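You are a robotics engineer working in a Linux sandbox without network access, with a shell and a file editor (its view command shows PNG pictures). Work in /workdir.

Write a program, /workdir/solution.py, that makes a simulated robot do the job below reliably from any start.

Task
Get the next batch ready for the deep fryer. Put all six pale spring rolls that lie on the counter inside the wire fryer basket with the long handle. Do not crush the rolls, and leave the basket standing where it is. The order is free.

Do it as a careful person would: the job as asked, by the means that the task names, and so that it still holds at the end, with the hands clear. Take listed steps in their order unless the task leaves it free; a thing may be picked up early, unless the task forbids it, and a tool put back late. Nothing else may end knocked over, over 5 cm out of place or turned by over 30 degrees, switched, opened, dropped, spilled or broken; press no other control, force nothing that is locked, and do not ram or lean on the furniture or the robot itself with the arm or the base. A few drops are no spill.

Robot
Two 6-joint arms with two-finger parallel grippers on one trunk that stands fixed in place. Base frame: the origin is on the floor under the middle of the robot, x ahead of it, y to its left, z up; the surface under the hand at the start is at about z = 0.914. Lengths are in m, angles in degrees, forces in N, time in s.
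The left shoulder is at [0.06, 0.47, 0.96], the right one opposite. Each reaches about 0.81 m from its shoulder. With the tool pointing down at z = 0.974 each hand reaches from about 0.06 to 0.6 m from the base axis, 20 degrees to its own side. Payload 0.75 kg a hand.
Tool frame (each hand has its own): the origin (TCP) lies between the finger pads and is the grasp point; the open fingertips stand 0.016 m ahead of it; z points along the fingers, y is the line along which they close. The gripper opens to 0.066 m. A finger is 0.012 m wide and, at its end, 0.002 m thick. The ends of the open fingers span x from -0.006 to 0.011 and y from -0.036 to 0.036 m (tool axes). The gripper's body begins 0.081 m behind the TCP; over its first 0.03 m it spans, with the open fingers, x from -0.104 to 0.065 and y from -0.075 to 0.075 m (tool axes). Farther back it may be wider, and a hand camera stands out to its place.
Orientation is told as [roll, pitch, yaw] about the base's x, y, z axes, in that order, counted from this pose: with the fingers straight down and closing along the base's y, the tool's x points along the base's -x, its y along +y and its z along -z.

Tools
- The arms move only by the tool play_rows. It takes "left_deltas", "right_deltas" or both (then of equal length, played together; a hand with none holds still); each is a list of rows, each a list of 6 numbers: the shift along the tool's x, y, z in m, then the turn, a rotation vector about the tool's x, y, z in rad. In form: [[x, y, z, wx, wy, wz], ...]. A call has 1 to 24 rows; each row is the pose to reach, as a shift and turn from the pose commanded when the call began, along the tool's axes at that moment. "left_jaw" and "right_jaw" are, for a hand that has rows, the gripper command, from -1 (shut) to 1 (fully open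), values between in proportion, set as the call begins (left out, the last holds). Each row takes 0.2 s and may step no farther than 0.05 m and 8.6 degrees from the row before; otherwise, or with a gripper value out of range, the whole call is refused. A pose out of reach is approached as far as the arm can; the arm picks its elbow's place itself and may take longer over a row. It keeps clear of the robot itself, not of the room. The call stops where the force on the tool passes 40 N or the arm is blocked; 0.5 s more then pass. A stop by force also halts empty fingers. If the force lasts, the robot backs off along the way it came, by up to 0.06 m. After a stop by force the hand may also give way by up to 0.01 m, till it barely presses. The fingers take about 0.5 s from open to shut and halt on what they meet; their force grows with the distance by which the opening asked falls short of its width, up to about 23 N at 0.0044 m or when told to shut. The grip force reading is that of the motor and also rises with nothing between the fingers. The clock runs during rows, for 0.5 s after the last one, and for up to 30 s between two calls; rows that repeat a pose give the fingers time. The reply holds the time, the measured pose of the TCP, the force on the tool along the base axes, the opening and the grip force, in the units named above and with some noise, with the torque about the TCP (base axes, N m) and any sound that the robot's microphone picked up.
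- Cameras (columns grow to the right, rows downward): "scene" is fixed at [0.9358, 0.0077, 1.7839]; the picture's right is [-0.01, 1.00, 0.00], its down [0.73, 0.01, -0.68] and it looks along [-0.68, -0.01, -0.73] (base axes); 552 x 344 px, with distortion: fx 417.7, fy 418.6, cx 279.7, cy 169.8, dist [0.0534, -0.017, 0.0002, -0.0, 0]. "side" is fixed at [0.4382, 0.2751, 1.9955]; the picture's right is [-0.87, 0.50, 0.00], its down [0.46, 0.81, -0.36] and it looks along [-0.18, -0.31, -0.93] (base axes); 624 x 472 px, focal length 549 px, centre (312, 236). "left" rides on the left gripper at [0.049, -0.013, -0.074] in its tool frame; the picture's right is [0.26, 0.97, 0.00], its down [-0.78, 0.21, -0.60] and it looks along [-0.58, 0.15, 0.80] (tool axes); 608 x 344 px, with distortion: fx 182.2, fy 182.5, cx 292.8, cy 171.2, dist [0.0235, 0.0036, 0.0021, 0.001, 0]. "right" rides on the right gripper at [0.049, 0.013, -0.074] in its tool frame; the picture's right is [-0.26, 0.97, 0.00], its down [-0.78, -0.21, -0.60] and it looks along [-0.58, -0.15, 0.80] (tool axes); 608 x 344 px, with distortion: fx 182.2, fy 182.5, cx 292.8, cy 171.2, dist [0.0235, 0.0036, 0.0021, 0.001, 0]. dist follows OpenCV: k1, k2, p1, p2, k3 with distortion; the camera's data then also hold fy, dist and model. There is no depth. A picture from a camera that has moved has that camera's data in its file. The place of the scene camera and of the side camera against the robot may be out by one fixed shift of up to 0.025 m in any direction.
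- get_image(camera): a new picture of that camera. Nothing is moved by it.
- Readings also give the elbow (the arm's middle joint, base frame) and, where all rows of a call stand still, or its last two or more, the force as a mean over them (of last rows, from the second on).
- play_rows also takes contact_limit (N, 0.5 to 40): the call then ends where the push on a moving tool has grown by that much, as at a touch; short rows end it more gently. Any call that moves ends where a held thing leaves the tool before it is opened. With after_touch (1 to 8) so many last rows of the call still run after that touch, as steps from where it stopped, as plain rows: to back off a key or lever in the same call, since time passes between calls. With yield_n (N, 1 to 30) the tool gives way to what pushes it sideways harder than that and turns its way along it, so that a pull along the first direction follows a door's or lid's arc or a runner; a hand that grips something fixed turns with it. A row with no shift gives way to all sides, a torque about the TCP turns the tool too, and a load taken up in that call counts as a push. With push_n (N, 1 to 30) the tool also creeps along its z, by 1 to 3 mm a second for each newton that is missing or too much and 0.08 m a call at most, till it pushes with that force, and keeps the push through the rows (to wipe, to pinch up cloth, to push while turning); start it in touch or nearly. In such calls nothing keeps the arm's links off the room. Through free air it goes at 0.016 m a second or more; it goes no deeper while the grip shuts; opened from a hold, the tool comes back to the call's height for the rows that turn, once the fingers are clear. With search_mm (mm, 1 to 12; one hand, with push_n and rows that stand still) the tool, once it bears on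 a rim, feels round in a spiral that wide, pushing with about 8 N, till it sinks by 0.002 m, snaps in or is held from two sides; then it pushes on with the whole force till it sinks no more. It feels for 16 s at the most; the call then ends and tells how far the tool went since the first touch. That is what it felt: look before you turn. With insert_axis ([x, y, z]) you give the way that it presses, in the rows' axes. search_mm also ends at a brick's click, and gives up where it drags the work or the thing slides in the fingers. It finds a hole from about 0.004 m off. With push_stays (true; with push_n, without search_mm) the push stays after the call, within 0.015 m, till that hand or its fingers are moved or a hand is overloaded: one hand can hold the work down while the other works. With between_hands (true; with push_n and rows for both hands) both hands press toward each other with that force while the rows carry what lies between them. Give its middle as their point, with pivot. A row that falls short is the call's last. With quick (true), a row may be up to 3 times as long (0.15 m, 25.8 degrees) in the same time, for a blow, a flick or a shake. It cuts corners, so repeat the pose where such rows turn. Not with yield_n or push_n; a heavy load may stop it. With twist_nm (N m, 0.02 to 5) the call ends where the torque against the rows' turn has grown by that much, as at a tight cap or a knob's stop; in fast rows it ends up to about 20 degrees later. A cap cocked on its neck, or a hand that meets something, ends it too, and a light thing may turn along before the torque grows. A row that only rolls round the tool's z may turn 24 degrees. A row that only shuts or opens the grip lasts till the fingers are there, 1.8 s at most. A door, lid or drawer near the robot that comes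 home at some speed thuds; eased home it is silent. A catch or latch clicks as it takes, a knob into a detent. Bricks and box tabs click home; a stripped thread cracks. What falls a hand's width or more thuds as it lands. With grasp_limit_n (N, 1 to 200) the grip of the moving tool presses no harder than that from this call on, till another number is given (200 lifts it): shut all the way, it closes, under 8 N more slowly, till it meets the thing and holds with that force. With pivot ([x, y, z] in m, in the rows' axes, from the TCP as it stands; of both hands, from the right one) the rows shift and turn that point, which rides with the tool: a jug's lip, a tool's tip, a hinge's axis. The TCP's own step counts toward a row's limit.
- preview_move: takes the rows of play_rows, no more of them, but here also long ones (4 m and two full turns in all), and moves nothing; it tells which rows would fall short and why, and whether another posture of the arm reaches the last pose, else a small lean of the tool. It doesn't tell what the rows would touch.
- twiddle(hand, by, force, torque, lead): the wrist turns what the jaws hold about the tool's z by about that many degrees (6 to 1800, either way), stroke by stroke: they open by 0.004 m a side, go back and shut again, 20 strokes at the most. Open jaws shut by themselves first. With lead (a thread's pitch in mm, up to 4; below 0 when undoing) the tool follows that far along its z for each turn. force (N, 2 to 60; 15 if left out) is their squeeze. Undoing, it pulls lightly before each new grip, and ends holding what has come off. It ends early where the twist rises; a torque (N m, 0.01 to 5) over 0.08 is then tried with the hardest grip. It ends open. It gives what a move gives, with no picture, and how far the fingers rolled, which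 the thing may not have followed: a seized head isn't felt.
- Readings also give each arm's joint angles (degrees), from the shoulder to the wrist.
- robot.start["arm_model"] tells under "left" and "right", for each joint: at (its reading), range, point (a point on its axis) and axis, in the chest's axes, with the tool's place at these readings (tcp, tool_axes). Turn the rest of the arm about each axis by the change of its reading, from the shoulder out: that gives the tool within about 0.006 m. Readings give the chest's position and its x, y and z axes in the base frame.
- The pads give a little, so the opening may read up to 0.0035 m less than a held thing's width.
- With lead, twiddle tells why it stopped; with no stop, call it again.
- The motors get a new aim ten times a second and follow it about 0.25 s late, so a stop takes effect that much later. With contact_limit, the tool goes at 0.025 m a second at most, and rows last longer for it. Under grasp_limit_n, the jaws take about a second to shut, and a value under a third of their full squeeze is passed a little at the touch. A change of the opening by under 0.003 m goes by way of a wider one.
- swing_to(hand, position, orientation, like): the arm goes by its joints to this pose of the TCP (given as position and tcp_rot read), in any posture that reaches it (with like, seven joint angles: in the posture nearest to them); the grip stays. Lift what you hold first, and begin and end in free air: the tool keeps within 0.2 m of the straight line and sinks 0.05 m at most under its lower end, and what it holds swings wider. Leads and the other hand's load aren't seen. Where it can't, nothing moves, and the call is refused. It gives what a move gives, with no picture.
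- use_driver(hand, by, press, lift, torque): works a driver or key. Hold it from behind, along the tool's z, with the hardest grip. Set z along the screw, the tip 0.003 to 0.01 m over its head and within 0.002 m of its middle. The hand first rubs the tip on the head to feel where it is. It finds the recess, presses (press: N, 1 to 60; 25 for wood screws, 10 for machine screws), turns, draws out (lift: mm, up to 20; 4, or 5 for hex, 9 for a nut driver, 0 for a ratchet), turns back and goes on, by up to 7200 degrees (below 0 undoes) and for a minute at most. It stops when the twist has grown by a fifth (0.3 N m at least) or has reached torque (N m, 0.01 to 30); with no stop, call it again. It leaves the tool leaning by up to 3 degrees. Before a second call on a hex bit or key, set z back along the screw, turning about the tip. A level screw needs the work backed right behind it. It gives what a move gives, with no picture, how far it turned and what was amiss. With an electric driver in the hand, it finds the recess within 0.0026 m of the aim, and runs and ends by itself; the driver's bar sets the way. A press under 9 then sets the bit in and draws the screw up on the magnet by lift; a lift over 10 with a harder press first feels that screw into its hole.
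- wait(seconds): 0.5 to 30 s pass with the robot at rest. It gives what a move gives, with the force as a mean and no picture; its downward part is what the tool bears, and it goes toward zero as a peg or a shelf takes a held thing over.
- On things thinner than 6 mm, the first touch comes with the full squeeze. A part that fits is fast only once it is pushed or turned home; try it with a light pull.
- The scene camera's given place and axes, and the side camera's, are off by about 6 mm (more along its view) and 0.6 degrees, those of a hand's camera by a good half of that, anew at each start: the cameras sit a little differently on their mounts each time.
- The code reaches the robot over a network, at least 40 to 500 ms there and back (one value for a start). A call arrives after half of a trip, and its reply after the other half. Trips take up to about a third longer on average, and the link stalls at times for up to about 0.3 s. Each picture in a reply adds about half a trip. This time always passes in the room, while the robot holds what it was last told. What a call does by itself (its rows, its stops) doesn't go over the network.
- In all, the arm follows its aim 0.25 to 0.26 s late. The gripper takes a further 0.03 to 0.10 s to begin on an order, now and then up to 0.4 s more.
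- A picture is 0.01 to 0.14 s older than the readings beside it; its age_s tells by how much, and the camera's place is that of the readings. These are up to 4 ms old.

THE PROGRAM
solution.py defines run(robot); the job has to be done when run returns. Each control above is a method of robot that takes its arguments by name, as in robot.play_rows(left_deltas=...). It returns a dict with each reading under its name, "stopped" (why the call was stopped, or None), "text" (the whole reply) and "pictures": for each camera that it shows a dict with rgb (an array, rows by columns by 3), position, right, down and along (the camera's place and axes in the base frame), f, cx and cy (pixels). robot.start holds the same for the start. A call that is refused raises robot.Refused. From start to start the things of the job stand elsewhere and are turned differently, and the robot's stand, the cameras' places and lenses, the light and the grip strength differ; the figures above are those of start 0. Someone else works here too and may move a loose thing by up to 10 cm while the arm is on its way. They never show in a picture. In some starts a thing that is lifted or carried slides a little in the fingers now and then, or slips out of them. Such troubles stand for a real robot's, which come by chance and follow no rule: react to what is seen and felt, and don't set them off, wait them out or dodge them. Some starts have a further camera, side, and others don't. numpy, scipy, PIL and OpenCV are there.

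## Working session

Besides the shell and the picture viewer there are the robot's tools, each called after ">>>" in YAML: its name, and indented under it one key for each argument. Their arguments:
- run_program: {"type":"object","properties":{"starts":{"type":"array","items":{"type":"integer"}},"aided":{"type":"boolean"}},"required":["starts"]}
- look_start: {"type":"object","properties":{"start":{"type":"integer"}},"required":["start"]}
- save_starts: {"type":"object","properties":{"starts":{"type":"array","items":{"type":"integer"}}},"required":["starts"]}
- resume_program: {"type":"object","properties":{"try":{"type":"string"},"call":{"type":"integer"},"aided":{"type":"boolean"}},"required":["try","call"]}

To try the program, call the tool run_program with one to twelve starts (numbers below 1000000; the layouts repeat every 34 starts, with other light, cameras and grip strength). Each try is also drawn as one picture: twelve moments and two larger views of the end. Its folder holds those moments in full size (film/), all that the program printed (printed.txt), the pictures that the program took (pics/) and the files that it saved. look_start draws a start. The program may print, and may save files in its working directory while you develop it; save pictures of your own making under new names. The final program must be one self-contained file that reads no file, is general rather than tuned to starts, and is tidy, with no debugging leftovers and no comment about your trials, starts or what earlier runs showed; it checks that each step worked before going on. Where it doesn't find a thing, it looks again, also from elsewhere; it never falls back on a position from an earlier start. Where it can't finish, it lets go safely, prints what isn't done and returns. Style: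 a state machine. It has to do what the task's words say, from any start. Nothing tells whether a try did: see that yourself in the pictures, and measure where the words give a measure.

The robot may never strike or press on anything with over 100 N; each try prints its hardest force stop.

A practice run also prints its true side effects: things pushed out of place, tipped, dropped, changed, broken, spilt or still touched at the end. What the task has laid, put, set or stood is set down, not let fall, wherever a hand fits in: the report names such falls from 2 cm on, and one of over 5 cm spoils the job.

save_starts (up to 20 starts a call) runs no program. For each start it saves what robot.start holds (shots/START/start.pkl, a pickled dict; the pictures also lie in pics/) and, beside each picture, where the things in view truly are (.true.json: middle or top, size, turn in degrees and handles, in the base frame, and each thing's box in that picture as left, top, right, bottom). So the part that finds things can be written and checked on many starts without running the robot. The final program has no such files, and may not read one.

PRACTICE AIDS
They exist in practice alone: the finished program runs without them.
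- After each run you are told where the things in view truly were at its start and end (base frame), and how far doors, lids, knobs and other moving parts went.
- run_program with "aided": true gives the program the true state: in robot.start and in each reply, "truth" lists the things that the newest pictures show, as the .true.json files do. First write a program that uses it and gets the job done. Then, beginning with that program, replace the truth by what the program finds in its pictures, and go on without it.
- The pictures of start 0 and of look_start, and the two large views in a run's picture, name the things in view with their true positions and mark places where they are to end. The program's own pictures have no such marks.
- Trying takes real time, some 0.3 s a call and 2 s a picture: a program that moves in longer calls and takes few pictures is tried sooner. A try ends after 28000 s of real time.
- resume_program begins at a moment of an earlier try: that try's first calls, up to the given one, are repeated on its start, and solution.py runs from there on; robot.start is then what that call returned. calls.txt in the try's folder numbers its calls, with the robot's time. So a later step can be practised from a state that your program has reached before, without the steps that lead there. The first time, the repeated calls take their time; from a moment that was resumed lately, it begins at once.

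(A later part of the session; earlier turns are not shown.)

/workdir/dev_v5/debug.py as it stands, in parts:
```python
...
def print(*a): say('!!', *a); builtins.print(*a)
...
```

View /workdir/runs/035_start520903/film.png

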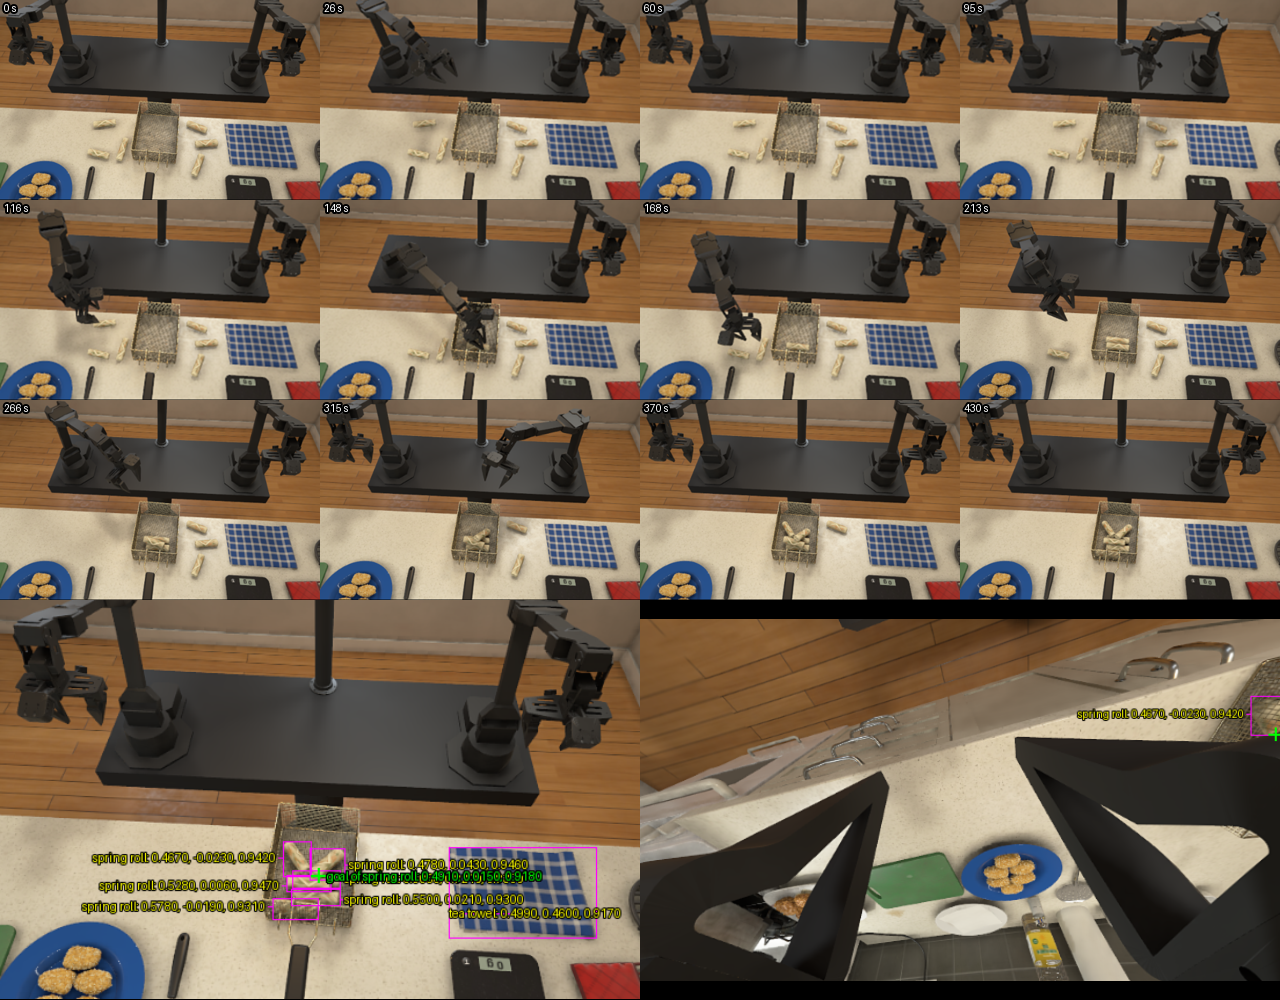

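View /workdir/runs/035_start795069/film.png

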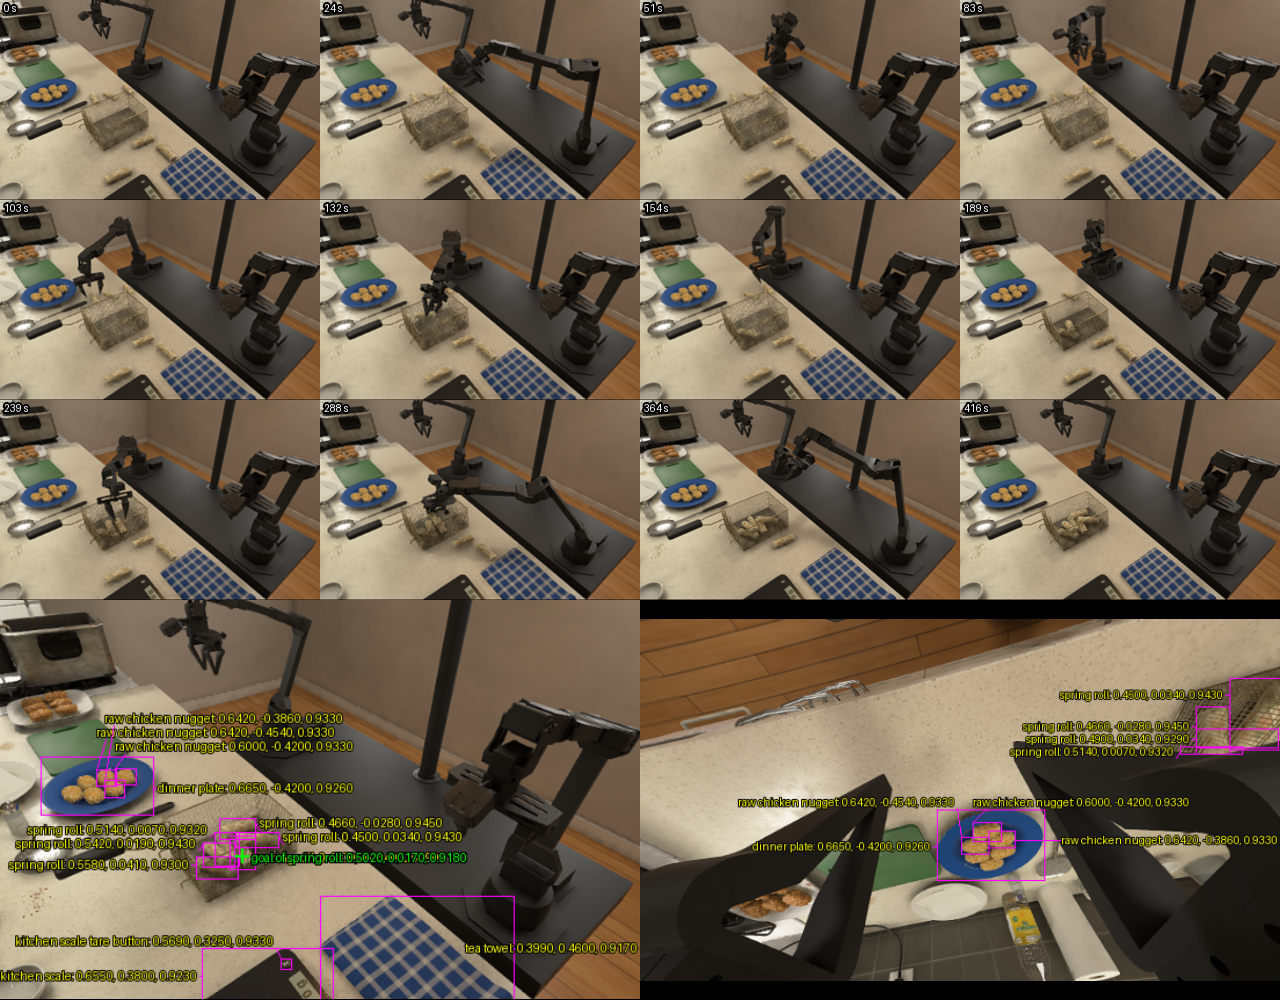

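```bash
cd /workdir && cp solution.py solution_035.py.bak && ls runs/035_start520903 runs/035_start520903/film && cat dev/t_sum.py | head -50 && cat runs/035_start*/printed.txt
```

```text
runs/035_start520903:
calls.txt
film
film.png
pics
printed.txt
solution.py

runs/035_start520903/film:
00_0s.png
01_26s.png
02_60s.png
03_95s.png
04_116s.png
05_148s.png
06_168s.png
07_213s.png
08_266s.png
09_315s.png
10_370s.png
11_430s.png
import sys,re,numpy as np
num=r'-?\d+\.?\d*'
for d in sys.argv[1:]:
    t=open(d+'/trace.txt').read(); L=t.split('\n')
    c=lambda s:sum(l.startswith(s) for l in L)
    sights=np.array([[float(x) for x in m] for m in re.findall(r'al (%s) ac (%s) z %s yaw (%s)'%((num,)*4),t)]).reshape(-1,3)
    slid=[float(x) for x in re.findall(r'slid (%s)'%num,t) if float(x)>0]
    errs=np.array([[float(x) for x in re.findall(num,l.split('err mm')[1])] for l in L if 'err mm' in l])
    w=np.array([[float(x) for x in re.findall(num,l.split('->')[1])] for l in L if ' close ' in l])
    laid=[[float(x) for x in re.findall(r'(\d+)/',l)] for l in L if l.strip().startswith('laid')]
    cg=np.array([[float(x) for x in re.findall(num,l.split('strain')[1])] for l in L if 'fall,strain' in l])
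    mis=[max(float(x) for x in re.findall(num,l.split('shares')[0])) for l in L if 'misfit' in l]
    print(d[5:].ljust(16),'ap%d gr%d ca%d la%d se%d re%d fb%d'%tuple(c(s) for s in('APPROACH','GRASP','CARRY','LAY','SEARCH','RECOVER','FIND')),'none%d'%t.count(' None\n'),'bk%d'%t.count('    BASKET'),
      'sight',np.abs(sights).max(0).astype(int) if len(sights) else '','slid',[round(s) for s in slid],'xy%.0f z%.0f..%.0f F%.0f'%(np.hypot(*errs[:,:2].T).max(),errs[:,2].min(),errs[:,2].max(),errs[:,3].max()),
      'w%.0f-%.0f N%.1f'%(w[:,0].min()*1e3,w[:,0].max()*1e3,w[:,1].max()),'laid',int(max([max(l) for l in laid if l],default=0)),'cost%.0f gap%.0f fall%.0f'%(cg[:,0].max(),cg[:,1].min(),cg[:,2].max()),'mis',mis, re.findall(r'shares (.*)',t))
Done: 6 rolls are in the basket.
Done: 6 rolls are in the basket.
Done: 6 rolls are in the basket.
Done: 6 rolls are in the basket.
Done: 6 rolls are in the basket.
Done: 6 rolls are in the basket.
Done: 6 rolls are in the basket.
Done: 6 rolls are in the basket.
Done: 6 rolls are in the basket.
Done: 6 rolls are in the basket.
Done: 6 rolls are in the basket.
Done: 6 rolls are in the basket.
```

```bash
cd /workdir && cat > /tmp/meas.py <<'E'
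import numpy as np, cv2, glob
D={
200943:((.488,.019,89),(.488,.019,89),[(.543,.028,.93,-94),(.53,.034,.948,-94),(.508,.027,.93,86),(.479,.034,.931,89),(.5,.01,.954,-89),(.447,.01,.931,-91)]),
520903:((.491,.015,87),(.491,.015,87),[(.528,.006,.947,87),(.508,.021,.93,-94),(.55,.021,.93,-93),(.467,-.023,.942,32),(.478,.043,.946,144),(.578,-.019,.931,85)]),
320832:((.44,.05,90),(.44,.05,90),[(.467,.063,.93,93),(.486,.068,.947,88),(.504,.065,.93,84),(.458,.045,.953,-88),(.414,.048,.93,-88),(.441,.057,.933,-88)]),
291339:((.401,-.049,96),(.403,-.049,96),[(.468,-.03,.931,-84),(.456,-.048,.949,97),(.414,-.039,.943,99),(.439,-.057,.93,100),(.498,-.043,.93,-84),(.391,-.054,.931,-82)]),
795069:((.502,.017,91),(.502,.017,91),[(.558,.041,.93,-59),(.49,.034,.929,-100),(.542,.019,.943,91),(.514,.007,.932,-96),(.45,.034,.943,-21),(.466,-.028,.945,14)]),
151666:((.452,-.012,89),(.452,-.012,89),[(.512,-.008,.932,90),(.432,-.006,.929,89),(.458,-.013,.933,-92),(.487,-.02,.93,90),(.54,-.011,.93,-89),(.493,-.013,.953,92)]),
312461:((.44,-.05,90),(.44,-.05,90),[(.447,-.063,.954,96),(.402,-.043,.929,90),(.492,-.039,.957,-93),(.481,-.045,.932,67),(.445,-.059,.93,72),(.509,-.068,.931,60)]),
117724:((.49,-.05,90),(.49,-.05,90),[(.453,-.047,.948,-25),(.468,-.038,.929,-90),(.492,-.055,.945,92),(.545,-.063,.93,93),(.532,-.048,.953,-87),(.516,-.062,.931,93)]),
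147556:((.469,.024,96),(.469,.024,96),[(.564,.06,.929,95),(.529,.046,.93,85),(.499,.039,.93,-95),(.437,.023,.93,91),(.466,.029,.932,89),(.533,.022,.953,98)]),
277562:((.39,0,90),(.39,0,90),[(.475,.008,.93,94),(.362,.01,.929,90),(.42,.007,.93,93),(.448,.004,.932,-86),(.387,-.012,.934,-90),(.405,-.011,.954,-89)]),
688929:((.447,.051,88),(.447,.051,88),[(.506,.052,.95,-94),(.52,.062,.929,85),(.489,.062,.93,-94),(.459,.048,.93,-94),(.43,.05,.931,-94),(.394,.066,.931,87)]),
571724:((.39,0,90),(.39,0,90),[(.447,-.014,.947,-90),(.464,.015,.929,-89),(.336,-.009,.93,-89),(.378,-.01,.93,91),(.401,.004,.945,-91),(.425,-.008,.931,88)]),
}
tiles=[]
for s,(a,b,R) in D.items():
    h=np.radians(b[2]-90); A=np.array([[np.cos(h),-np.sin(h)],[np.sin(h),np.cos(h)]])
    m=[]
    for x,y,z,t in R:
        d=np.array([np.cos(np.radians(t)),np.sin(np.radians(t))])
        for e in(-.045,.045):
            p=(np.array([x,y])+e*d-b[:2])@A
            m.append(min(np.array([.112,.087])-abs(p)))
    print(s,'basket moved %.0f mm %d deg'%(1e3*np.hypot(a[0]-b[0],a[1]-b[1]),b[2]-a[2]),'least margin of roll ends to wall %.0f mm'%(1e3*min(m)),'highest middle %.0f mm under rim'%(1e3*(.914+.105-max(r[2] for r in R))))
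    im=cv2.imread(sorted(glob.glob(f'runs/035_start{s}/film/*.png'))[-1]); im=cv2.resize(im,(480,300),interpolation=cv2.INTER_AREA)
    cv2.putText(im,str(s),(5,18),0,.6,(0,255,255),2); tiles.append(im)
cv2.imwrite('/tmp/ends035.png',np.vstack([np.hstack(tiles[i:i+3]) for i in range(0,12,3)]))
E
python3 /tmp/meas.py
```

```text
200943 basket moved 0 mm 0 deg least margin of roll ends to wall 26 mm highest middle 65 mm under rim
520903 basket moved 0 mm 0 deg least margin of roll ends to wall 13 mm highest middle 72 mm under rim
320832 basket moved 0 mm 0 deg least margin of roll ends to wall 24 mm highest middle 66 mm under rim
291339 basket moved 2 mm 0 deg least margin of roll ends to wall 17 mm highest middle 70 mm under rim
795069 basket moved 0 mm 0 deg least margin of roll ends to wall 19 mm highest middle 74 mm under rim
151666 basket moved 0 mm 0 deg least margin of roll ends to wall 22 mm highest middle 66 mm under rim
312461 basket moved 0 mm 0 deg least margin of roll ends to wall 21 mm highest middle 62 mm under rim
117724 basket moved 0 mm 0 deg least margin of roll ends to wall 29 mm highest middle 66 mm under rim
147556 basket moved 0 mm 0 deg least margin of roll ends to wall 13 mm highest middle 66 mm under rim
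277562 basket moved 0 mm 0 deg least margin of roll ends to wall 24 mm highest middle 65 mm under rim
688929 basket moved 0 mm 0 deg least margin of roll ends to wall 29 mm highest middle 69 mm under rim
571724 basket moved 0 mm 0 deg least margin of roll ends to wall 27 mm highest middle 72 mm under rim
```

View /tmp/ends035.png

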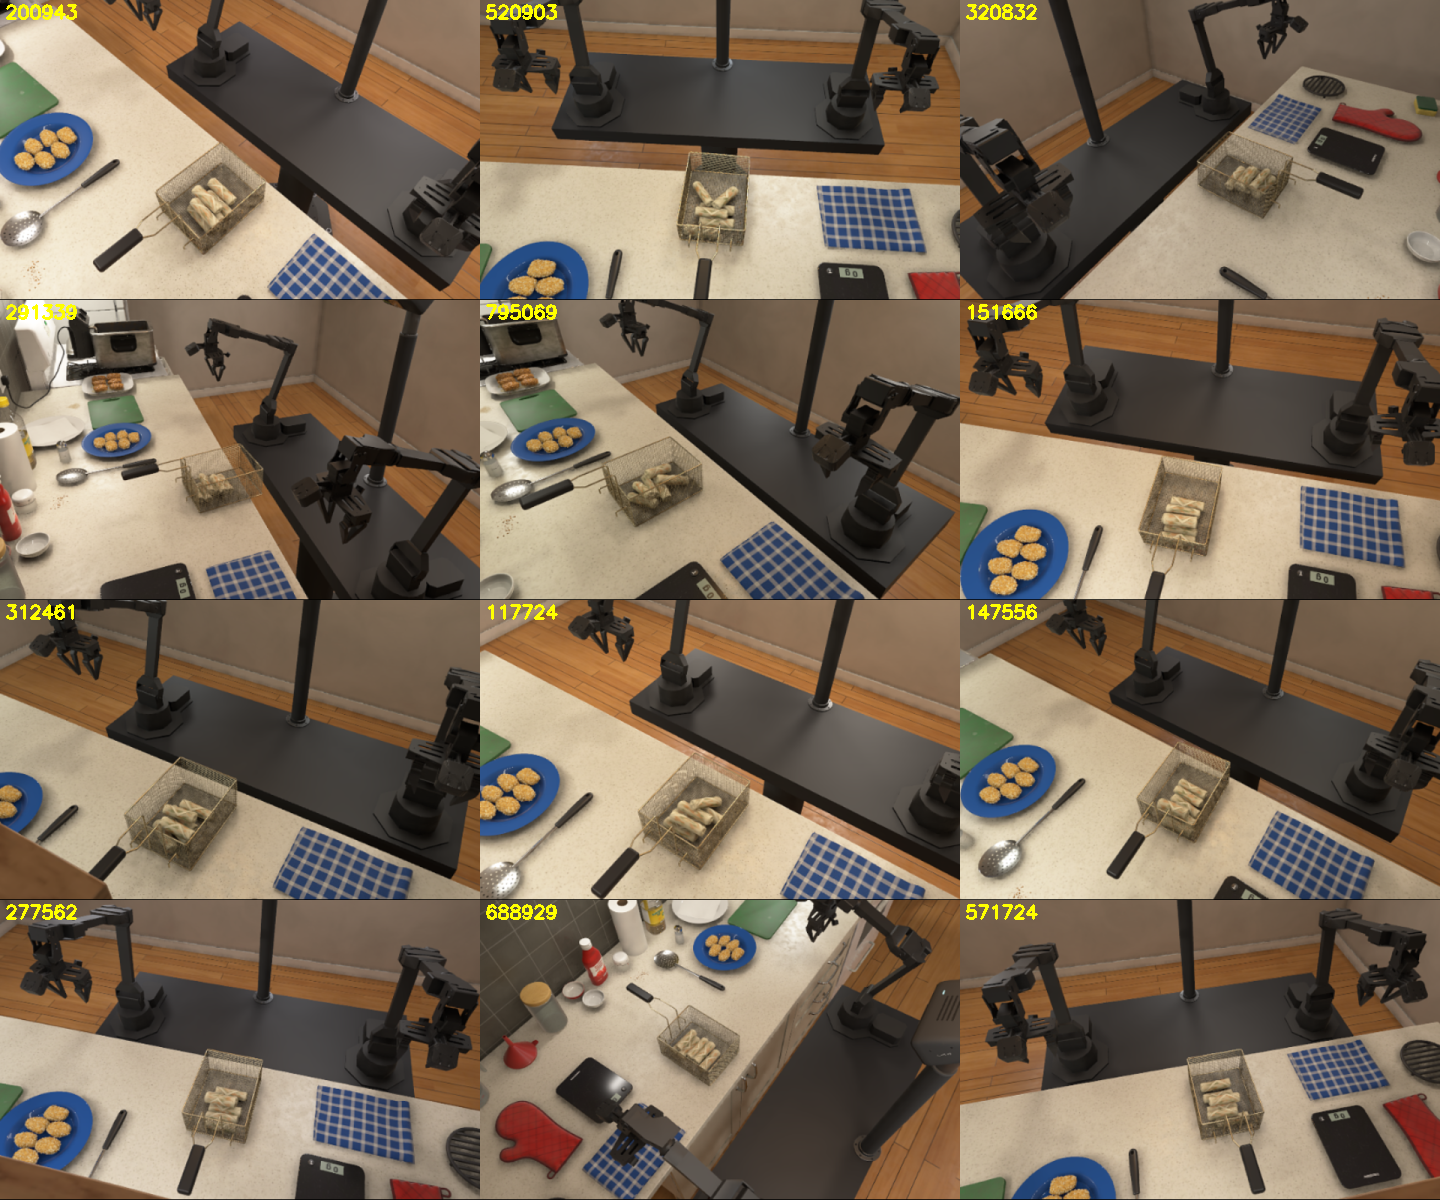

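>>> run_program:
  starts: [788713,419755,797537,264437,515165,442630,167726,787887,232740,59500,686897,106465]

```text
start 788713: the program ran to its end; ended at 405 s after 203 calls; force stops 0; side effects: spring roll was let fall 2 cm into its place; picture: runs/036_start788713/film.png
truly, at the start (base frame, m): spring roll middle [0.521, -0.347, 0.926], turned -76.0 degrees; fryer basket top [0.52, -0.044, 0.918], turned 94.0 degrees; spring roll middle [0.56, -0.21, 0.925], turned -123.0 degrees; spring roll middle [0.417, -0.309, 0.926], turned 108.0 degrees; spring roll middle [0.602, 0.152, 0.926], turned -25.0 degrees; spring roll middle [0.573, 0.223, 0.926], turned 178.0 degrees; spring roll middle [0.431, 0.159, 0.927], turned -115.0 degrees; tea towel middle [0.499, 0.41, 0.917], its own corners [[0.404, 0.272, 0.915], [0.41, 0.271, 0.917], [0.41, 0.281, 0.918], [0.407, 0.283, 0.919]], 26% lying open; trivet middle [0.54, 0.72, 0.923], turned -90.0 degrees
truly, at the end (base frame, m): spring roll middle [0.598, -0.007, 0.93], turned -73.0 degrees; fryer basket top [0.52, -0.044, 0.918], turned 94.0 degrees; spring roll middle [0.551, -0.027, 0.953], turned -79.0 degrees; spring roll middle [0.584, -0.03, 0.948], turned 104.0 degrees; spring roll middle [0.539, -0.05, 0.932], turned -78.0 degrees; spring roll middle [0.569, -0.055, 0.93], turned 100.0 degrees; spring roll middle [0.513, -0.059, 0.931], turned -79.0 degrees; tea towel middle [0.499, 0.41, 0.917], its own corners [[0.404, 0.272, 0.915], [0.41, 0.271, 0.917], [0.41, 0.281, 0.918], [0.407, 0.283, 0.919]], 26% lying open; trivet middle [0.54, 0.72, 0.923], turned -90.0 degrees
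truly, parts that move: kitchen scale tare button slides from 0 (shut) to 2 (open) mm: -0 at the start, -0 to -0 on the way, -0 at the end; left cupboard door turns from 0 (shut) to 108 (open) degrees: 0 at the start, 0 to 0 on the way, 0 at the end
Done: 6 rolls are in the basket.

start 419755: the program ran to its end; ended at 493 s after 245 calls; force stops 0; side effects: none; picture: runs/036_start419755/film.png
truly, at the start (base frame, m): spring roll middle [0.576, -0.416, 0.926], turned -51.0 degrees; fryer basket top [0.495, -0.108, 0.918], turned 96.0 degrees; spring roll middle [0.52, -0.28, 0.925], turned -90.0 degrees; spring roll middle [0.421, -0.337, 0.926], turned -137.0 degrees; spring roll middle [0.66, 0.126, 0.926], turned 6.0 degrees; spring roll middle [0.534, 0.102, 0.926], turned 114.0 degrees; spring roll middle [0.411, 0.141, 0.927], turned 112.0 degrees; tea towel middle [0.499, 0.36, 0.917], its own corners [[0.404, 0.222, 0.915], [0.41, 0.221, 0.917], [0.41, 0.231, 0.918], [0.407, 0.233, 0.919]], 26% lying open; trivet middle [0.54, 0.67, 0.923], turned -90.0 degrees
truly, at the end (base frame, m): spring roll middle [0.521, -0.09, 0.941], turned 86.0 degrees; fryer basket top [0.495, -0.108, 0.918], turned 96.0 degrees; spring roll middle [0.47, -0.122, 0.941], turned -89.0 degrees; spring roll middle [0.447, -0.108, 0.93], turned -105.0 degrees; spring roll middle [0.588, -0.111, 0.931], turned -82.0 degrees; spring roll middle [0.494, -0.097, 0.93], turned 96.0 degrees; spring roll middle [0.547, -0.09, 0.931], turned 72.0 degrees; tea towel middle [0.499, 0.36, 0.917], its own corners [[0.404, 0.222, 0.915], [0.41, 0.221, 0.917], [0.41, 0.231, 0.918], [0.407, 0.233, 0.919]], 26% lying open; trivet middle [0.54, 0.67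, 0.923], turned -90.0 degrees
truly, parts that move: kitchen scale tare button slides from 0 (shut) to 2 (open) mm: -0 at the start, -0 to -0 on the way, -0 at the end; left cupboard door turns from 0 (shut) to 108 (open) degrees: 0 at the start, 0 to 0 on the way, 0 at the end
Done: 6 rolls are in the basket.

start 797537: the program ran to its end; ended at 475 s after 244 calls; force stops 0; side effects: none; picture: runs/036_start797537/film.png
truly, at the start (base frame, m): spring roll middle [0.53, -0.27, 0.926], turned 76.0 degrees; fryer basket top [0.49, 0.1, 0.918], turned 90.0 degrees; spring roll middle [0.525, -0.081, 0.925], turned -172.0 degrees; spring roll middle [0.397, -0.161, 0.926], turned -58.0 degrees; spring roll middle [0.661, 0.29, 0.926], turned 175.0 degrees; spring roll middle [0.511, 0.245, 0.926], turned -31.0 degrees; spring roll middle [0.407, 0.254, 0.927], turned 81.0 degrees; tea towel middle [0.449, 0.51, 0.917], its own corners [[0.354, 0.372, 0.915], [0.36, 0.371, 0.917], [0.36, 0.381, 0.918], [0.357, 0.383, 0.919]], 26% lying open; kitchen scale tare button middle [0.619, 0.375, 0.933], slid to -0.0 (shut 0.0, open 0.002); raw chicken nugget middle [0.65, -0.37, 0.933], turned -89.0 degrees
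truly, at the end (base frame, m): spring roll middle [0.516, 0.086, 0.93], turned -66.0 degrees; fryer basket top [0.49, 0.1, 0.918], turned 90.0 degrees; spring roll middle [0.466, 0.085, 0.929], turned -89.0 degrees; spring roll middle [0.55, 0.084, 0.93], turned -71.0 degrees; spring roll middle [0.491, 0.085, 0.941], turned 101.0 degrees; spring roll middle [0.589, 0.105, 0.933], turned 90.0 degrees; spring roll middle [0.564, 0.097, 0.949], turned -85.0 degrees; tea towel middle [0.449, 0.51, 0.917], its own corners [[0.354, 0.372, 0.915], [0.36, 0.371, 0.917], [0.36, 0.381, 0.918], [0.357, 0.383, 0.919]], 26% lying open; kitchen scale tare button middle [0.619, 0.375, 0.933], slid to -0.0 (shut 0.0, open 0.002); raw chicken nugget middle [0.65, -0.37, 0.933], turned -89.0 degrees
truly, parts that move: kitchen scale tare button slides from 0 (shut) to 2 (open) mm: -0 at the start, -0 to -0 on the way, -0 at the end; right cupboard door turns from 0 (shut) to 108 (open) degrees: 0 at the start, 0 to 0 on the way, 0 at the end; left cupboard door turns from 0 (shut) to 108 (open) degrees: 0 at the start, 0 to 0 on the way, 0 at the end
Done: 6 rolls are in the basket.

start 264437: the program ran to its end; ended at 398 s after 203 calls; force stops 0; side effects: none; picture: runs/036_start264437/film.png
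truly, at the start (base frame, m): spring roll middle [0.693, -0.142, 0.926], turned 39.0 degrees; fryer basket top [0.54, 0.0, 0.918], turned 90.0 degrees; spring roll middle [0.529, -0.327, 0.925], turned 176.0 degrees; spring roll middle [0.431, -0.159, 0.926], turned -22.0 degrees; spring roll middle [0.623, 0.2, 0.926], turned 16.0 degrees; spring roll middle [0.543, 0.199, 0.926], turned 88.0 degrees; spring roll middle [0.409, 0.204, 0.927], turned -45.0 degrees; tea towel middle [0.499, 0.41, 0.917], its own corners [[0.404, 0.272, 0.915], [0.41, 0.271, 0.917], [0.41, 0.281, 0.918], [0.407, 0.283, 0.919]], 26% lying open; trivet middle [0.54, 0.72, 0.923], turned -90.0 degrees
truly, at the end (base frame, m): spring roll middle [0.622, 0.008, 0.931], turned 72.0 degrees; fryer basket top [0.54, 0.0, 0.918], turned 90.0 degrees; spring roll middle [0.585, 0.005, 0.929], turned -95.0 degrees; spring roll middle [0.546, 0.064, 0.932], turned -168.0 degrees; spring roll middle [0.524, -0.024, 0.93], turned -87.0 degrees; spring roll middle [0.637, -0.014, 0.944], turned 90.0 degrees; spring roll middle [0.553, -0.013, 0.933], turned -89.0 degrees; tea towel middle [0.499, 0.41, 0.917], its own corners [[0.404, 0.272, 0.915], [0.41, 0.271, 0.917], [0.41, 0.281, 0.918], [0.407, 0.283, 0.919]], 26% lying open; trivet middle [0.54, 0.72, 0.923], turned -90.0 degrees
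truly, parts that move: kitchen scale tare button slides from 0 (shut) to 2 (open) mm: -0 at the start, -0 to -0 on the way, -0 at the end; left cupboard door turns from 0 (shut) to 108 (open) degrees: 0 at the start, 0 to 0 on the way, 0 at the end
Done: 6 rolls are in the basket.

start 515165: the program ran to its end; ended at 358 s after 195 calls; force stops 0; side effects: spring roll was let fall 2 cm into its place; picture: runs/036_start515165/film.png
truly, at the start (base frame, m): spring roll middle [0.522, -0.212, 0.926], turned -121.0 degrees; fryer basket top [0.535, -0.014, 0.918], turned 82.0 degrees; spring roll middle [0.44, -0.345, 0.925], turned 146.0 degrees; spring roll middle [0.379, -0.246, 0.926], turned 7.0 degrees; spring roll middle [0.54, 0.192, 0.926], turned -103.0 degrees; spring roll middle [0.452, 0.169, 0.926], turned -52.0 degrees; spring roll middle [0.349, 0.175, 0.927], turned -83.0 degrees; tea towel middle [0.449, 0.41, 0.917], its own corners [[0.354, 0.272, 0.915], [0.36, 0.271, 0.917], [0.36, 0.281, 0.918], [0.357, 0.283, 0.919]], 26% lying open; trivet middle [0.49, 0.72, 0.923], turned -90.0 degrees; raw chicken nugget middle [0.65, -0.47, 0.933], turned -89.0 degrees; kitchen scale tare button middle [0.619, 0.275, 0.933], slid to -0.0 (shut 0.0, open 0.002)
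truly, at the end (base frame, m): spring roll middle [0.518, 0.03, 0.945], turned -112.0 degrees; fryer basket top [0.535, -0.014, 0.918], turned 82.0 degrees; spring roll middle [0.582, 0.016, 0.944], turned -106.0 degrees; spring roll middle [0.496, 0.009, 0.93], turned 91.0 degrees; spring roll middle [0.526, -0.029, 0.93], turned -88.0 degrees; spring roll middle [0.553, -0.02, 0.933], turned -88.0 degrees; spring roll middle [0.593, -0.029, 0.931], turned 77.0 degrees; tea towel middle [0.449, 0.41, 0.917], its own corners [[0.354, 0.272, 0.915], [0.36, 0.271, 0.917], [0.36, 0.281, 0.918], [0.357, 0.283, 0.919]], 26% lying open; raw chicken nugget middle [0.65, -0.47, 0.933], turned -89.0 degrees; kitchen scale tare button middle [0.619, 0.275, 0.933], slid to -0.0 (shut 0.0, open 0.002)
truly, parts that move: kitchen scale tare button slides from 0 (shut) to 2 (open) mm: -0 at the start, -0 to -0 on the way, -0 at the end; left cupboard door turns from 0 (shut) to 108 (open) degrees: 0 at the start, 0 to 0 on the way, 0 at the end; right cupboard door turns from 0 (shut) to 108 (open) degrees: 0 at the start, 0 to 0 on the way, 0 at the end
Done: 6 rolls are in the basket.

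start 442630: the program ran to its end; ended at 394 s after 207 calls; force stops 0; side effects: none; picture: runs/036_start442630/film.png
truly, at the start (base frame, m): spring roll middle [0.526, -0.323, 0.926], turned 102.0 degrees; fryer basket top [0.49, 0.0, 0.918], turned 90.0 degrees; spring roll middle [0.397, -0.295, 0.925], turned 147.0 degrees; spring roll middle [0.382, -0.138, 0.926], turned -174.0 degrees; spring roll middle [0.576, 0.18, 0.926], turned -97.0 degrees; spring roll middle [0.518, 0.159, 0.926], turned 78.0 degrees; spring roll middle [0.353, 0.204, 0.927], turned 78.0 degrees; tea towel middle [0.449, 0.41, 0.917], its own corners [[0.354, 0.272, 0.915], [0.36, 0.271, 0.917], [0.36, 0.281, 0.918], [0.357, 0.283, 0.919]], 26% lying open; trivet middle [0.49, 0.72, 0.923], turned -90.0 degrees; raw chicken nugget middle [0.65, -0.47, 0.933], turned -89.0 degrees; kitchen scale tare button middle [0.619, 0.275, 0.933], slid to -0.0 (shut 0.0, open 0.002)
truly, at the end (base frame, m): spring roll middle [0.495, -0.022, 0.945], turned 30.0 degrees; fryer basket top [0.49, 0.0, 0.918], turned 90.0 degrees; spring roll middle [0.429, 0.027, 0.945], turned 63.0 degrees; spring roll middle [0.484, 0.052, 0.942], turned -32.0 degrees; spring roll middle [0.516, -0.011, 0.93], turned -76.0 degrees; spring roll middle [0.54, 0.007, 0.939], turned 99.0 degrees; spring roll middle [0.567, -0.014, 0.931], turned 88.0 degrees; tea towel middle [0.449, 0.41, 0.917], its own corners [[0.354, 0.272, 0.915], [0.36, 0.271, 0.917], [0.36, 0.281, 0.918], [0.357, 0.283, 0.919]], 26% lying open; trivet middle [0.49, 0.72, 0.923], turned -90.0 degrees; raw chicken nugget middle [0.65, -0.47, 0.933], turned -89.0 degrees; kitchen scale tare button middle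 [0.619, 0.275, 0.933], slid to -0.0 (shut 0.0, open 0.002)
truly, parts that move: kitchen scale tare button slides from 0 (shut) to 2 (open) mm: -0 at the start, -0 to -0 on the way, -0 at the end; left cupboard door turns from 0 (shut) to 108 (open) degrees: 0 at the start, 0 to 0 on the way, 0 at the end
Done: 6 rolls are in the basket.

start 167726: the program ran to its end; ended at 395 s after 201 calls; force stops 0; side effects: none; picture: runs/036_start167726/film.png
truly, at the start (base frame, m): spring roll middle [0.617, -0.2, 0.926], turned 3.0 degrees; fryer basket top [0.525, -0.003, 0.918], turned 101.0 degrees; spring roll middle [0.42, -0.256, 0.925], turned -8.0 degrees; spring roll middle [0.525, -0.221, 0.926], turned 86.0 degrees; spring roll middle [0.531, 0.21, 0.926], turned -90.0 degrees; spring roll middle [0.48, 0.219, 0.926], turned -96.0 degrees; spring roll middle [0.397, 0.225, 0.927], turned 46.0 degrees; tea towel middle [0.449, 0.41, 0.917], its own corners [[0.354, 0.272, 0.915], [0.36, 0.271, 0.917], [0.36, 0.281, 0.918], [0.357, 0.283, 0.919]], 26% lying open; trivet middle [0.49, 0.72, 0.923], turned -90.0 degrees; raw chicken nugget middle [0.65, -0.47, 0.933], turned -89.0 degrees; kitchen scale tare button middle [0.619, 0.275, 0.933], slid to -0.0 (shut 0.0, open 0.002)
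truly, at the end (base frame, m): spring roll middle [0.545, 0.012, 0.953], turned 93.0 degrees; fryer basket top [0.525, -0.003, 0.918], turned 101.0 degrees; spring roll middle [0.593, 0.024, 0.949], turned -63.0 degrees; spring roll middle [0.499, 0.021, 0.952], turned -6.0 degrees; spring roll middle [0.615, 0.022, 0.932], turned -70.0 degrees; spring roll middle [0.554, -0.013, 0.93], turned -59.0 degrees; spring roll middle [0.582, 0.005, 0.931], turned 123.0 degrees; tea towel middle [0.449, 0.41, 0.917], its own corners [[0.354, 0.272, 0.915], [0.36, 0.271, 0.917], [0.36, 0.281, 0.918], [0.357, 0.283, 0.919]], 26% lying open; trivet middle [0.49, 0.72, 0.923], turned -90.0 degrees; raw chicken nugget middle [0.65, -0.47, 0.933], turned -89.0 degrees; kitchen scale tare button middle [0.619, 0.275, 0.933], slid to -0.0 (shut 0.0, open 0.002)
truly, parts that move: kitchen scale tare button slides from 0 (shut) to 2 (open) mm: -0 at the start, -0 to -0 on the way, -0 at the end; left cupboard door turns from 0 (shut) to 108 (open) degrees: 0 at the start, 0 to 0 on the way, 0 at the end
Done: 6 rolls are in the basket.

start 787887: the program ran to its end; ended at 416 s after 208 calls; force stops 0; side effects: none; picture: runs/036_start787887/film.png
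truly, at the start (base frame, m): spring roll middle [0.646, -0.19, 0.926], turned -173.0 degrees; fryer basket top [0.494, 0.029, 0.918], turned 75.0 degrees; spring roll middle [0.52, -0.23, 0.925], turned -90.0 degrees; spring roll middle [0.434, -0.251, 0.926], turned -44.0 degrees; spring roll middle [0.607, 0.194, 0.926], turned 150.0 degrees; spring roll middle [0.52, 0.21, 0.926], turned -90.0 degrees; spring roll middle [0.425, 0.233, 0.927], turned 8.0 degrees; tea towel middle [0.499, 0.41, 0.917], its own corners [[0.404, 0.272, 0.915], [0.41, 0.271, 0.917], [0.41, 0.281, 0.918], [0.407, 0.283, 0.919]], 26% lying open; trivet middle [0.54, 0.72, 0.923], turned -90.0 degrees
truly, at the end (base frame, m): spring roll middle [0.485, 0.045, 0.93], turned -103.0 degrees; fryer basket top [0.494, 0.029, 0.918], turned 75.0 degrees; spring roll middle [0.516, 0.032, 0.929], turned -108.0 degrees; spring roll middle [0.552, 0.022, 0.93], turned -105.0 degrees; spring roll middle [0.53, 0.011, 0.947], turned 74.0 degrees; spring roll middle [0.443, 0.001, 0.951], turned -179.0 degrees; spring roll middle [0.498, 0.024, 0.95], turned -105.0 degrees; tea towel middle [0.499, 0.41, 0.917], its own corners [[0.404, 0.272, 0.915], [0.41, 0.271, 0.917], [0.41, 0.281, 0.918], [0.407, 0.283, 0.919]], 26% lying open; trivet middle [0.54, 0.72, 0.923], turned -90.0 degrees
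truly, parts that move: kitchen scale tare button slides from 0 (shut) to 2 (open) mm: -0 at the start, -0 to -0 on the way, -0 at the end; left cupboard door turns from 0 (shut) to 108 (open) degrees: 0 at the start, 0 to 0 on the way, 0 at the end
Done: 6 rolls are in the basket.

start 232740: the program ran to its end; ended at 446 s after 200 calls; force stops 0; side effects: none; picture: runs/036_start232740/film.png
truly, at the start (base frame, m): spring roll middle [0.474, -0.202, 0.926], turned 12.0 degrees; fryer basket top [0.44, 0.023, 0.918], turned 89.0 degrees; spring roll middle [0.456, -0.262, 0.925], turned -176.0 degrees; spring roll middle [0.431, -0.129, 0.926], turned 161.0 degrees; spring roll middle [0.646, 0.225, 0.926], turned 10.0 degrees; spring roll middle [0.466, 0.23, 0.926], turned -74.0 degrees; spring roll middle [0.362, 0.211, 0.927], turned 40.0 degrees; tea towel middle [0.449, 0.46, 0.917], its own corners [[0.354, 0.322, 0.915], [0.36, 0.321, 0.917], [0.36, 0.331, 0.918], [0.357, 0.333, 0.919]], 26% lying open; kitchen scale tare button middle [0.619, 0.325, 0.933], slid to -0.0 (shut 0.0, open 0.002); raw chicken nugget middle [0.65, -0.42, 0.933], turned -89.0 degrees; trivet middle [0.49, 0.77, 0.923], turned -90.0 degrees
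truly, at the end (base frame, m): spring roll middle [0.451, 0.037, 0.93], turned 88.0 degrees; fryer basket top [0.44, 0.023, 0.918], turned 89.0 degrees; spring roll middle [0.524, 0.042, 0.929], turned -74.0 degrees; spring roll middle [0.485, 0.012, 0.933], turned -94.0 degrees; spring roll middle [0.511, -0.015, 0.938], turned -89.0 degrees; spring roll middle [0.468, 0.032, 0.951], turned -93.0 degrees; spring roll middle [0.408, 0.011, 0.931], turned 93.0 degrees; tea towel middle [0.449, 0.46, 0.917], its own corners [[0.354, 0.322, 0.915], [0.36, 0.321, 0.917], [0.36, 0.331, 0.918], [0.357, 0.333, 0.919]], 26% lying open; kitchen scale tare button middle [0.619, 0.325, 0.933], slid to -0.0 (shut 0.0, open 0.002); trivet middle [0.49, 0.77, 0.923], turned -90.0 degrees; raw chicken nugget middle [0.65, -0.42, 0.933], turned -89.0 degrees
truly, parts that move: kitchen scale tare button slides from 0 (shut) to 2 (open) mm: -0 at the start, -0 to -0 on the way, -0 at the end; left cupboard door turns from 0 (shut) to 108 (open) degrees: 0 at the start, 0 to 0 on the way, 0 at the end
Done: 6 rolls are in the basket.

start 59500: the program ran to its end; ended at 456 s after 203 calls; force stops 0; side effects: none; picture: runs/036_start59500/film.png
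truly, at the start (base frame, m): spring roll middle [0.406, -0.195, 0.926], turned 57.0 degrees; fryer basket top [0.419, -0.004, 0.918], turned 85.0 degrees; spring roll middle [0.42, -0.318, 0.925], turned 104.0 degrees; spring roll middle [0.319, -0.335, 0.926], turned -108.0 degrees; spring roll middle [0.476, 0.185, 0.926], turned -94.0 degrees; spring roll middle [0.294, 0.172, 0.926], turned -79.0 degrees; spring roll middle [0.405, 0.216, 0.927], turned -127.0 degrees; tea towel middle [0.399, 0.41, 0.917], its own corners [[0.304, 0.272, 0.915], [0.31, 0.271, 0.917], [0.31, 0.281, 0.918], [0.307, 0.283, 0.919]], 26% lying open; trivet middle [0.44, 0.72, 0.923], turned -90.0 degrees; raw chicken nugget middle [0.6, -0.47, 0.933], turned -89.0 degrees; kitchen scale tare button middle [0.569, 0.275, 0.933], slid to -0.0 (shut 0.0, open 0.002); raw chicken nugget middle [0.642, -0.436, 0.933], turned 94.0 degrees; raw chicken nugget middle [0.642, -0.504, 0.933], turned -93.0 degrees; dinner plate middle [0.665, -0.47, 0.926], turned -90.0 degrees; kitchen scale middle [0.655, 0.33, 0.923], turned -90.0 degrees
truly, at the end (base frame, m): spring roll middle [0.501, -0.009, 0.93], turned 81.0 degrees; fryer basket top [0.419, -0.004, 0.918], turned 85.0 degrees; spring roll middle [0.377, 0.001, 0.931], turned 79.0 degrees; spring roll middle [0.349, 0.013, 0.93], turned -100.0 degrees; spring roll middle [0.406, -0.008, 0.93], turned -98.0 degrees; spring roll middle [0.436, -0.014, 0.93], turned -97.0 degrees; spring roll middle [0.47, -0.008, 0.931], turned -96.0 degrees; tea towel middle [0.399, 0.41, 0.917], its own corners [[0.304, 0.272, 0.915], [0.31, 0.271, 0.917], [0.31, 0.281, 0.918], [0.307, 0.283, 0.919]], 26% lying open; trivet middle [0.44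, 0.72, 0.923], turned -90.0 degrees; raw chicken nugget middle [0.6, -0.47, 0.933], turned -89.0 degrees; kitchen scale tare button middle [0.569, 0.275, 0.933], slid to -0.0 (shut 0.0, open 0.002); raw chicken nugget middle [0.642, -0.436, 0.933], turned 94.0 degrees; raw chicken nugget middle [0.642, -0.504, 0.933], turned -93.0 degrees; dinner plate middle [0.665, -0.47, 0.926], turned -90.0 degrees
truly, parts that move: kitchen scale tare button slides from 0 (shut) to 2 (open) mm: -0 at the start, -0 to -0 on the way, -0 at the end; left cupboard door turns from 0 (shut) to 108 (open) degrees: 0 at the start, 0 to 0 on the way, 0 at the end
Done: 6 rolls are in the basket.

start 686897: the program ran to its end; ended at 466 s after 206 calls; force stops 0; side effects: none; picture: runs/036_start686897/film.png
truly, at the start (base frame, m): spring roll middle [0.533, -0.263, 0.926], turned -64.0 degrees; fryer basket top [0.415, -0.013, 0.918], turned 92.0 degrees; spring roll middle [0.528, -0.157, 0.925], turned 161.0 degrees; spring roll middle [0.406, -0.297, 0.926], turned 36.0 degrees; spring roll middle [0.552, 0.17, 0.926], turned -73.0 degrees; spring roll middle [0.479, 0.174, 0.926], turned 79.0 degrees; spring roll middle [0.385, 0.226, 0.927], turned -144.0 degrees; tea towel middle [0.449, 0.41, 0.917], its own corners [[0.354, 0.272, 0.915], [0.36, 0.271, 0.917], [0.36, 0.281, 0.918], [0.357, 0.283, 0.919]], 26% lying open; trivet middle [0.49, 0.72, 0.923], turned -90.0 degrees; raw chicken nugget middle [0.65, -0.47, 0.933], turned -89.0 degrees; kitchen scale tare button middle [0.619, 0.275, 0.933], slid to -0.0 (shut 0.0, open 0.002)
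truly, at the end (base frame, m): spring roll middle [0.398, -0.014, 0.929], turned -87.0 degrees; fryer basket top [0.415, -0.013, 0.918], turned 92.0 degrees; spring roll middle [0.437, -0.022, 0.952], turned -88.0 degrees; spring roll middle [0.366, -0.018, 0.93], turned 93.0 degrees; spring roll middle [0.427, -0.023, 0.93], turned -88.0 degrees; spring roll middle [0.454, -0.012, 0.933], turned 92.0 degrees; spring roll middle [0.483, -0.02, 0.931], turned -87.0 degrees; tea towel middle [0.449, 0.41, 0.917], its own corners [[0.354, 0.272, 0.915], [0.36, 0.271, 0.917], [0.36, 0.281, 0.918], [0.357, 0.283, 0.919]], 26% lying open; trivet middle [0.49, 0.72, 0.923], turned -90.0 degrees; raw chicken nugget middle [0.65, -0.47, 0.933], turned -89.0 degrees; kitchen scale tare button middle [0.619, 0.275, 0.933], slid to -0.0 (shut 0.0, open 0.002)
truly, parts that move: kitchen scale tare button slides from 0 (shut) to 2 (open) mm: -0 at the start, -0 to -0 on the way, -0 at the end; left cupboard door turns from 0 (shut) to 108 (open) degrees: 0 at the start, 0 to 0 on the way, 0 at the end
Done: 6 rolls are in the basket.

start 106465: the program ran to its end; ended at 391 s after 208 calls; force stops 0; side effects: none; picture: runs/036_start106465/film.png
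truly, at the start (base frame, m): spring roll middle [0.379, -0.254, 0.926], turned 168.0 degrees; fryer basket top [0.439, 0.007, 0.918], turned 78.0 degrees; spring roll middle [0.369, -0.314, 0.925], turned 176.0 degrees; spring roll middle [0.398, -0.189, 0.926], turned 171.0 degrees; spring roll middle [0.503, 0.24, 0.926], turned 76.0 degrees; spring roll middle [0.385, 0.178, 0.926], turned -3.0 degrees; spring roll middle [0.37, 0.284, 0.927], turned 165.0 degrees; tea towel middle [0.399, 0.46, 0.917], its own corners [[0.304, 0.322, 0.915], [0.31, 0.321, 0.917], [0.31, 0.331, 0.918], [0.307, 0.333, 0.919]], 26% lying open; raw chicken nugget middle [0.6, -0.42, 0.933], turned -89.0 degrees; kitchen scale tare button middle [0.569, 0.325, 0.933], slid to -0.0 (shut 0.0, open 0.002); trivet middle [0.44, 0.77, 0.923], turned -90.0 degrees; raw chicken nugget middle [0.642, -0.454, 0.933], turned -93.0 degrees; raw chicken nugget middle [0.642, -0.386, 0.933], turned 94.0 degrees; kitchen scale middle [0.655, 0.38, 0.923], turned -90.0 degrees; dinner plate middle [0.665, -0.42, 0.926], turned -90.0 degrees
truly, at the end (base frame, m): spring roll middle [0.475, 0.008, 0.93], turned 77.0 degrees; fryer basket top [0.439, 0.007, 0.918], turned 78.0 degrees; spring roll middle [0.53, 0.003, 0.929], turned -98.0 degrees; spring roll middle [0.432, 0.016, 0.93], turned 76.0 degrees; spring roll middle [0.452, -0.004, 0.945], turned 76.0 degrees; spring roll middle [0.4, 0.0, 0.946], turned 15.0 degrees; spring roll middle [0.501, -0.015, 0.933], turned 82.0 degrees; tea towel middle [0.399, 0.46, 0.917], its own corners [[0.304, 0.322, 0.915], [0.31, 0.321, 0.917], [0.31, 0.331, 0.918], [0.307, 0.333, 0.919]], 26% lying open; kitchen scale tare button middle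 [0.569, 0.325, 0.933], slid to -0.0 (shut 0.0, open 0.002); raw chicken nugget middle [0.6, -0.42, 0.933], turned -89.0 degrees; trivet middle [0.44, 0.77, 0.923], turned -90.0 degrees; raw chicken nugget middle [0.642, -0.454, 0.933], turned -93.0 degrees; raw chicken nugget middle [0.642, -0.386, 0.933], turned 94.0 degrees; kitchen scale middle [0.655, 0.38, 0.923], turned -90.0 degrees; dinner plate middle [0.665, -0.42, 0.926], turned -90.0 degrees
truly, parts that move: kitchen scale tare button slides from 0 (shut) to 2 (open) mm: -0 at the start, -0 to -0 on the way, -0 at the end; left cupboard door turns from 0 (shut) to 108 (open) degrees: 0 at the start, 0 to 0 on the way, 0 at the end
Done: 6 rolls are in the basket.
```

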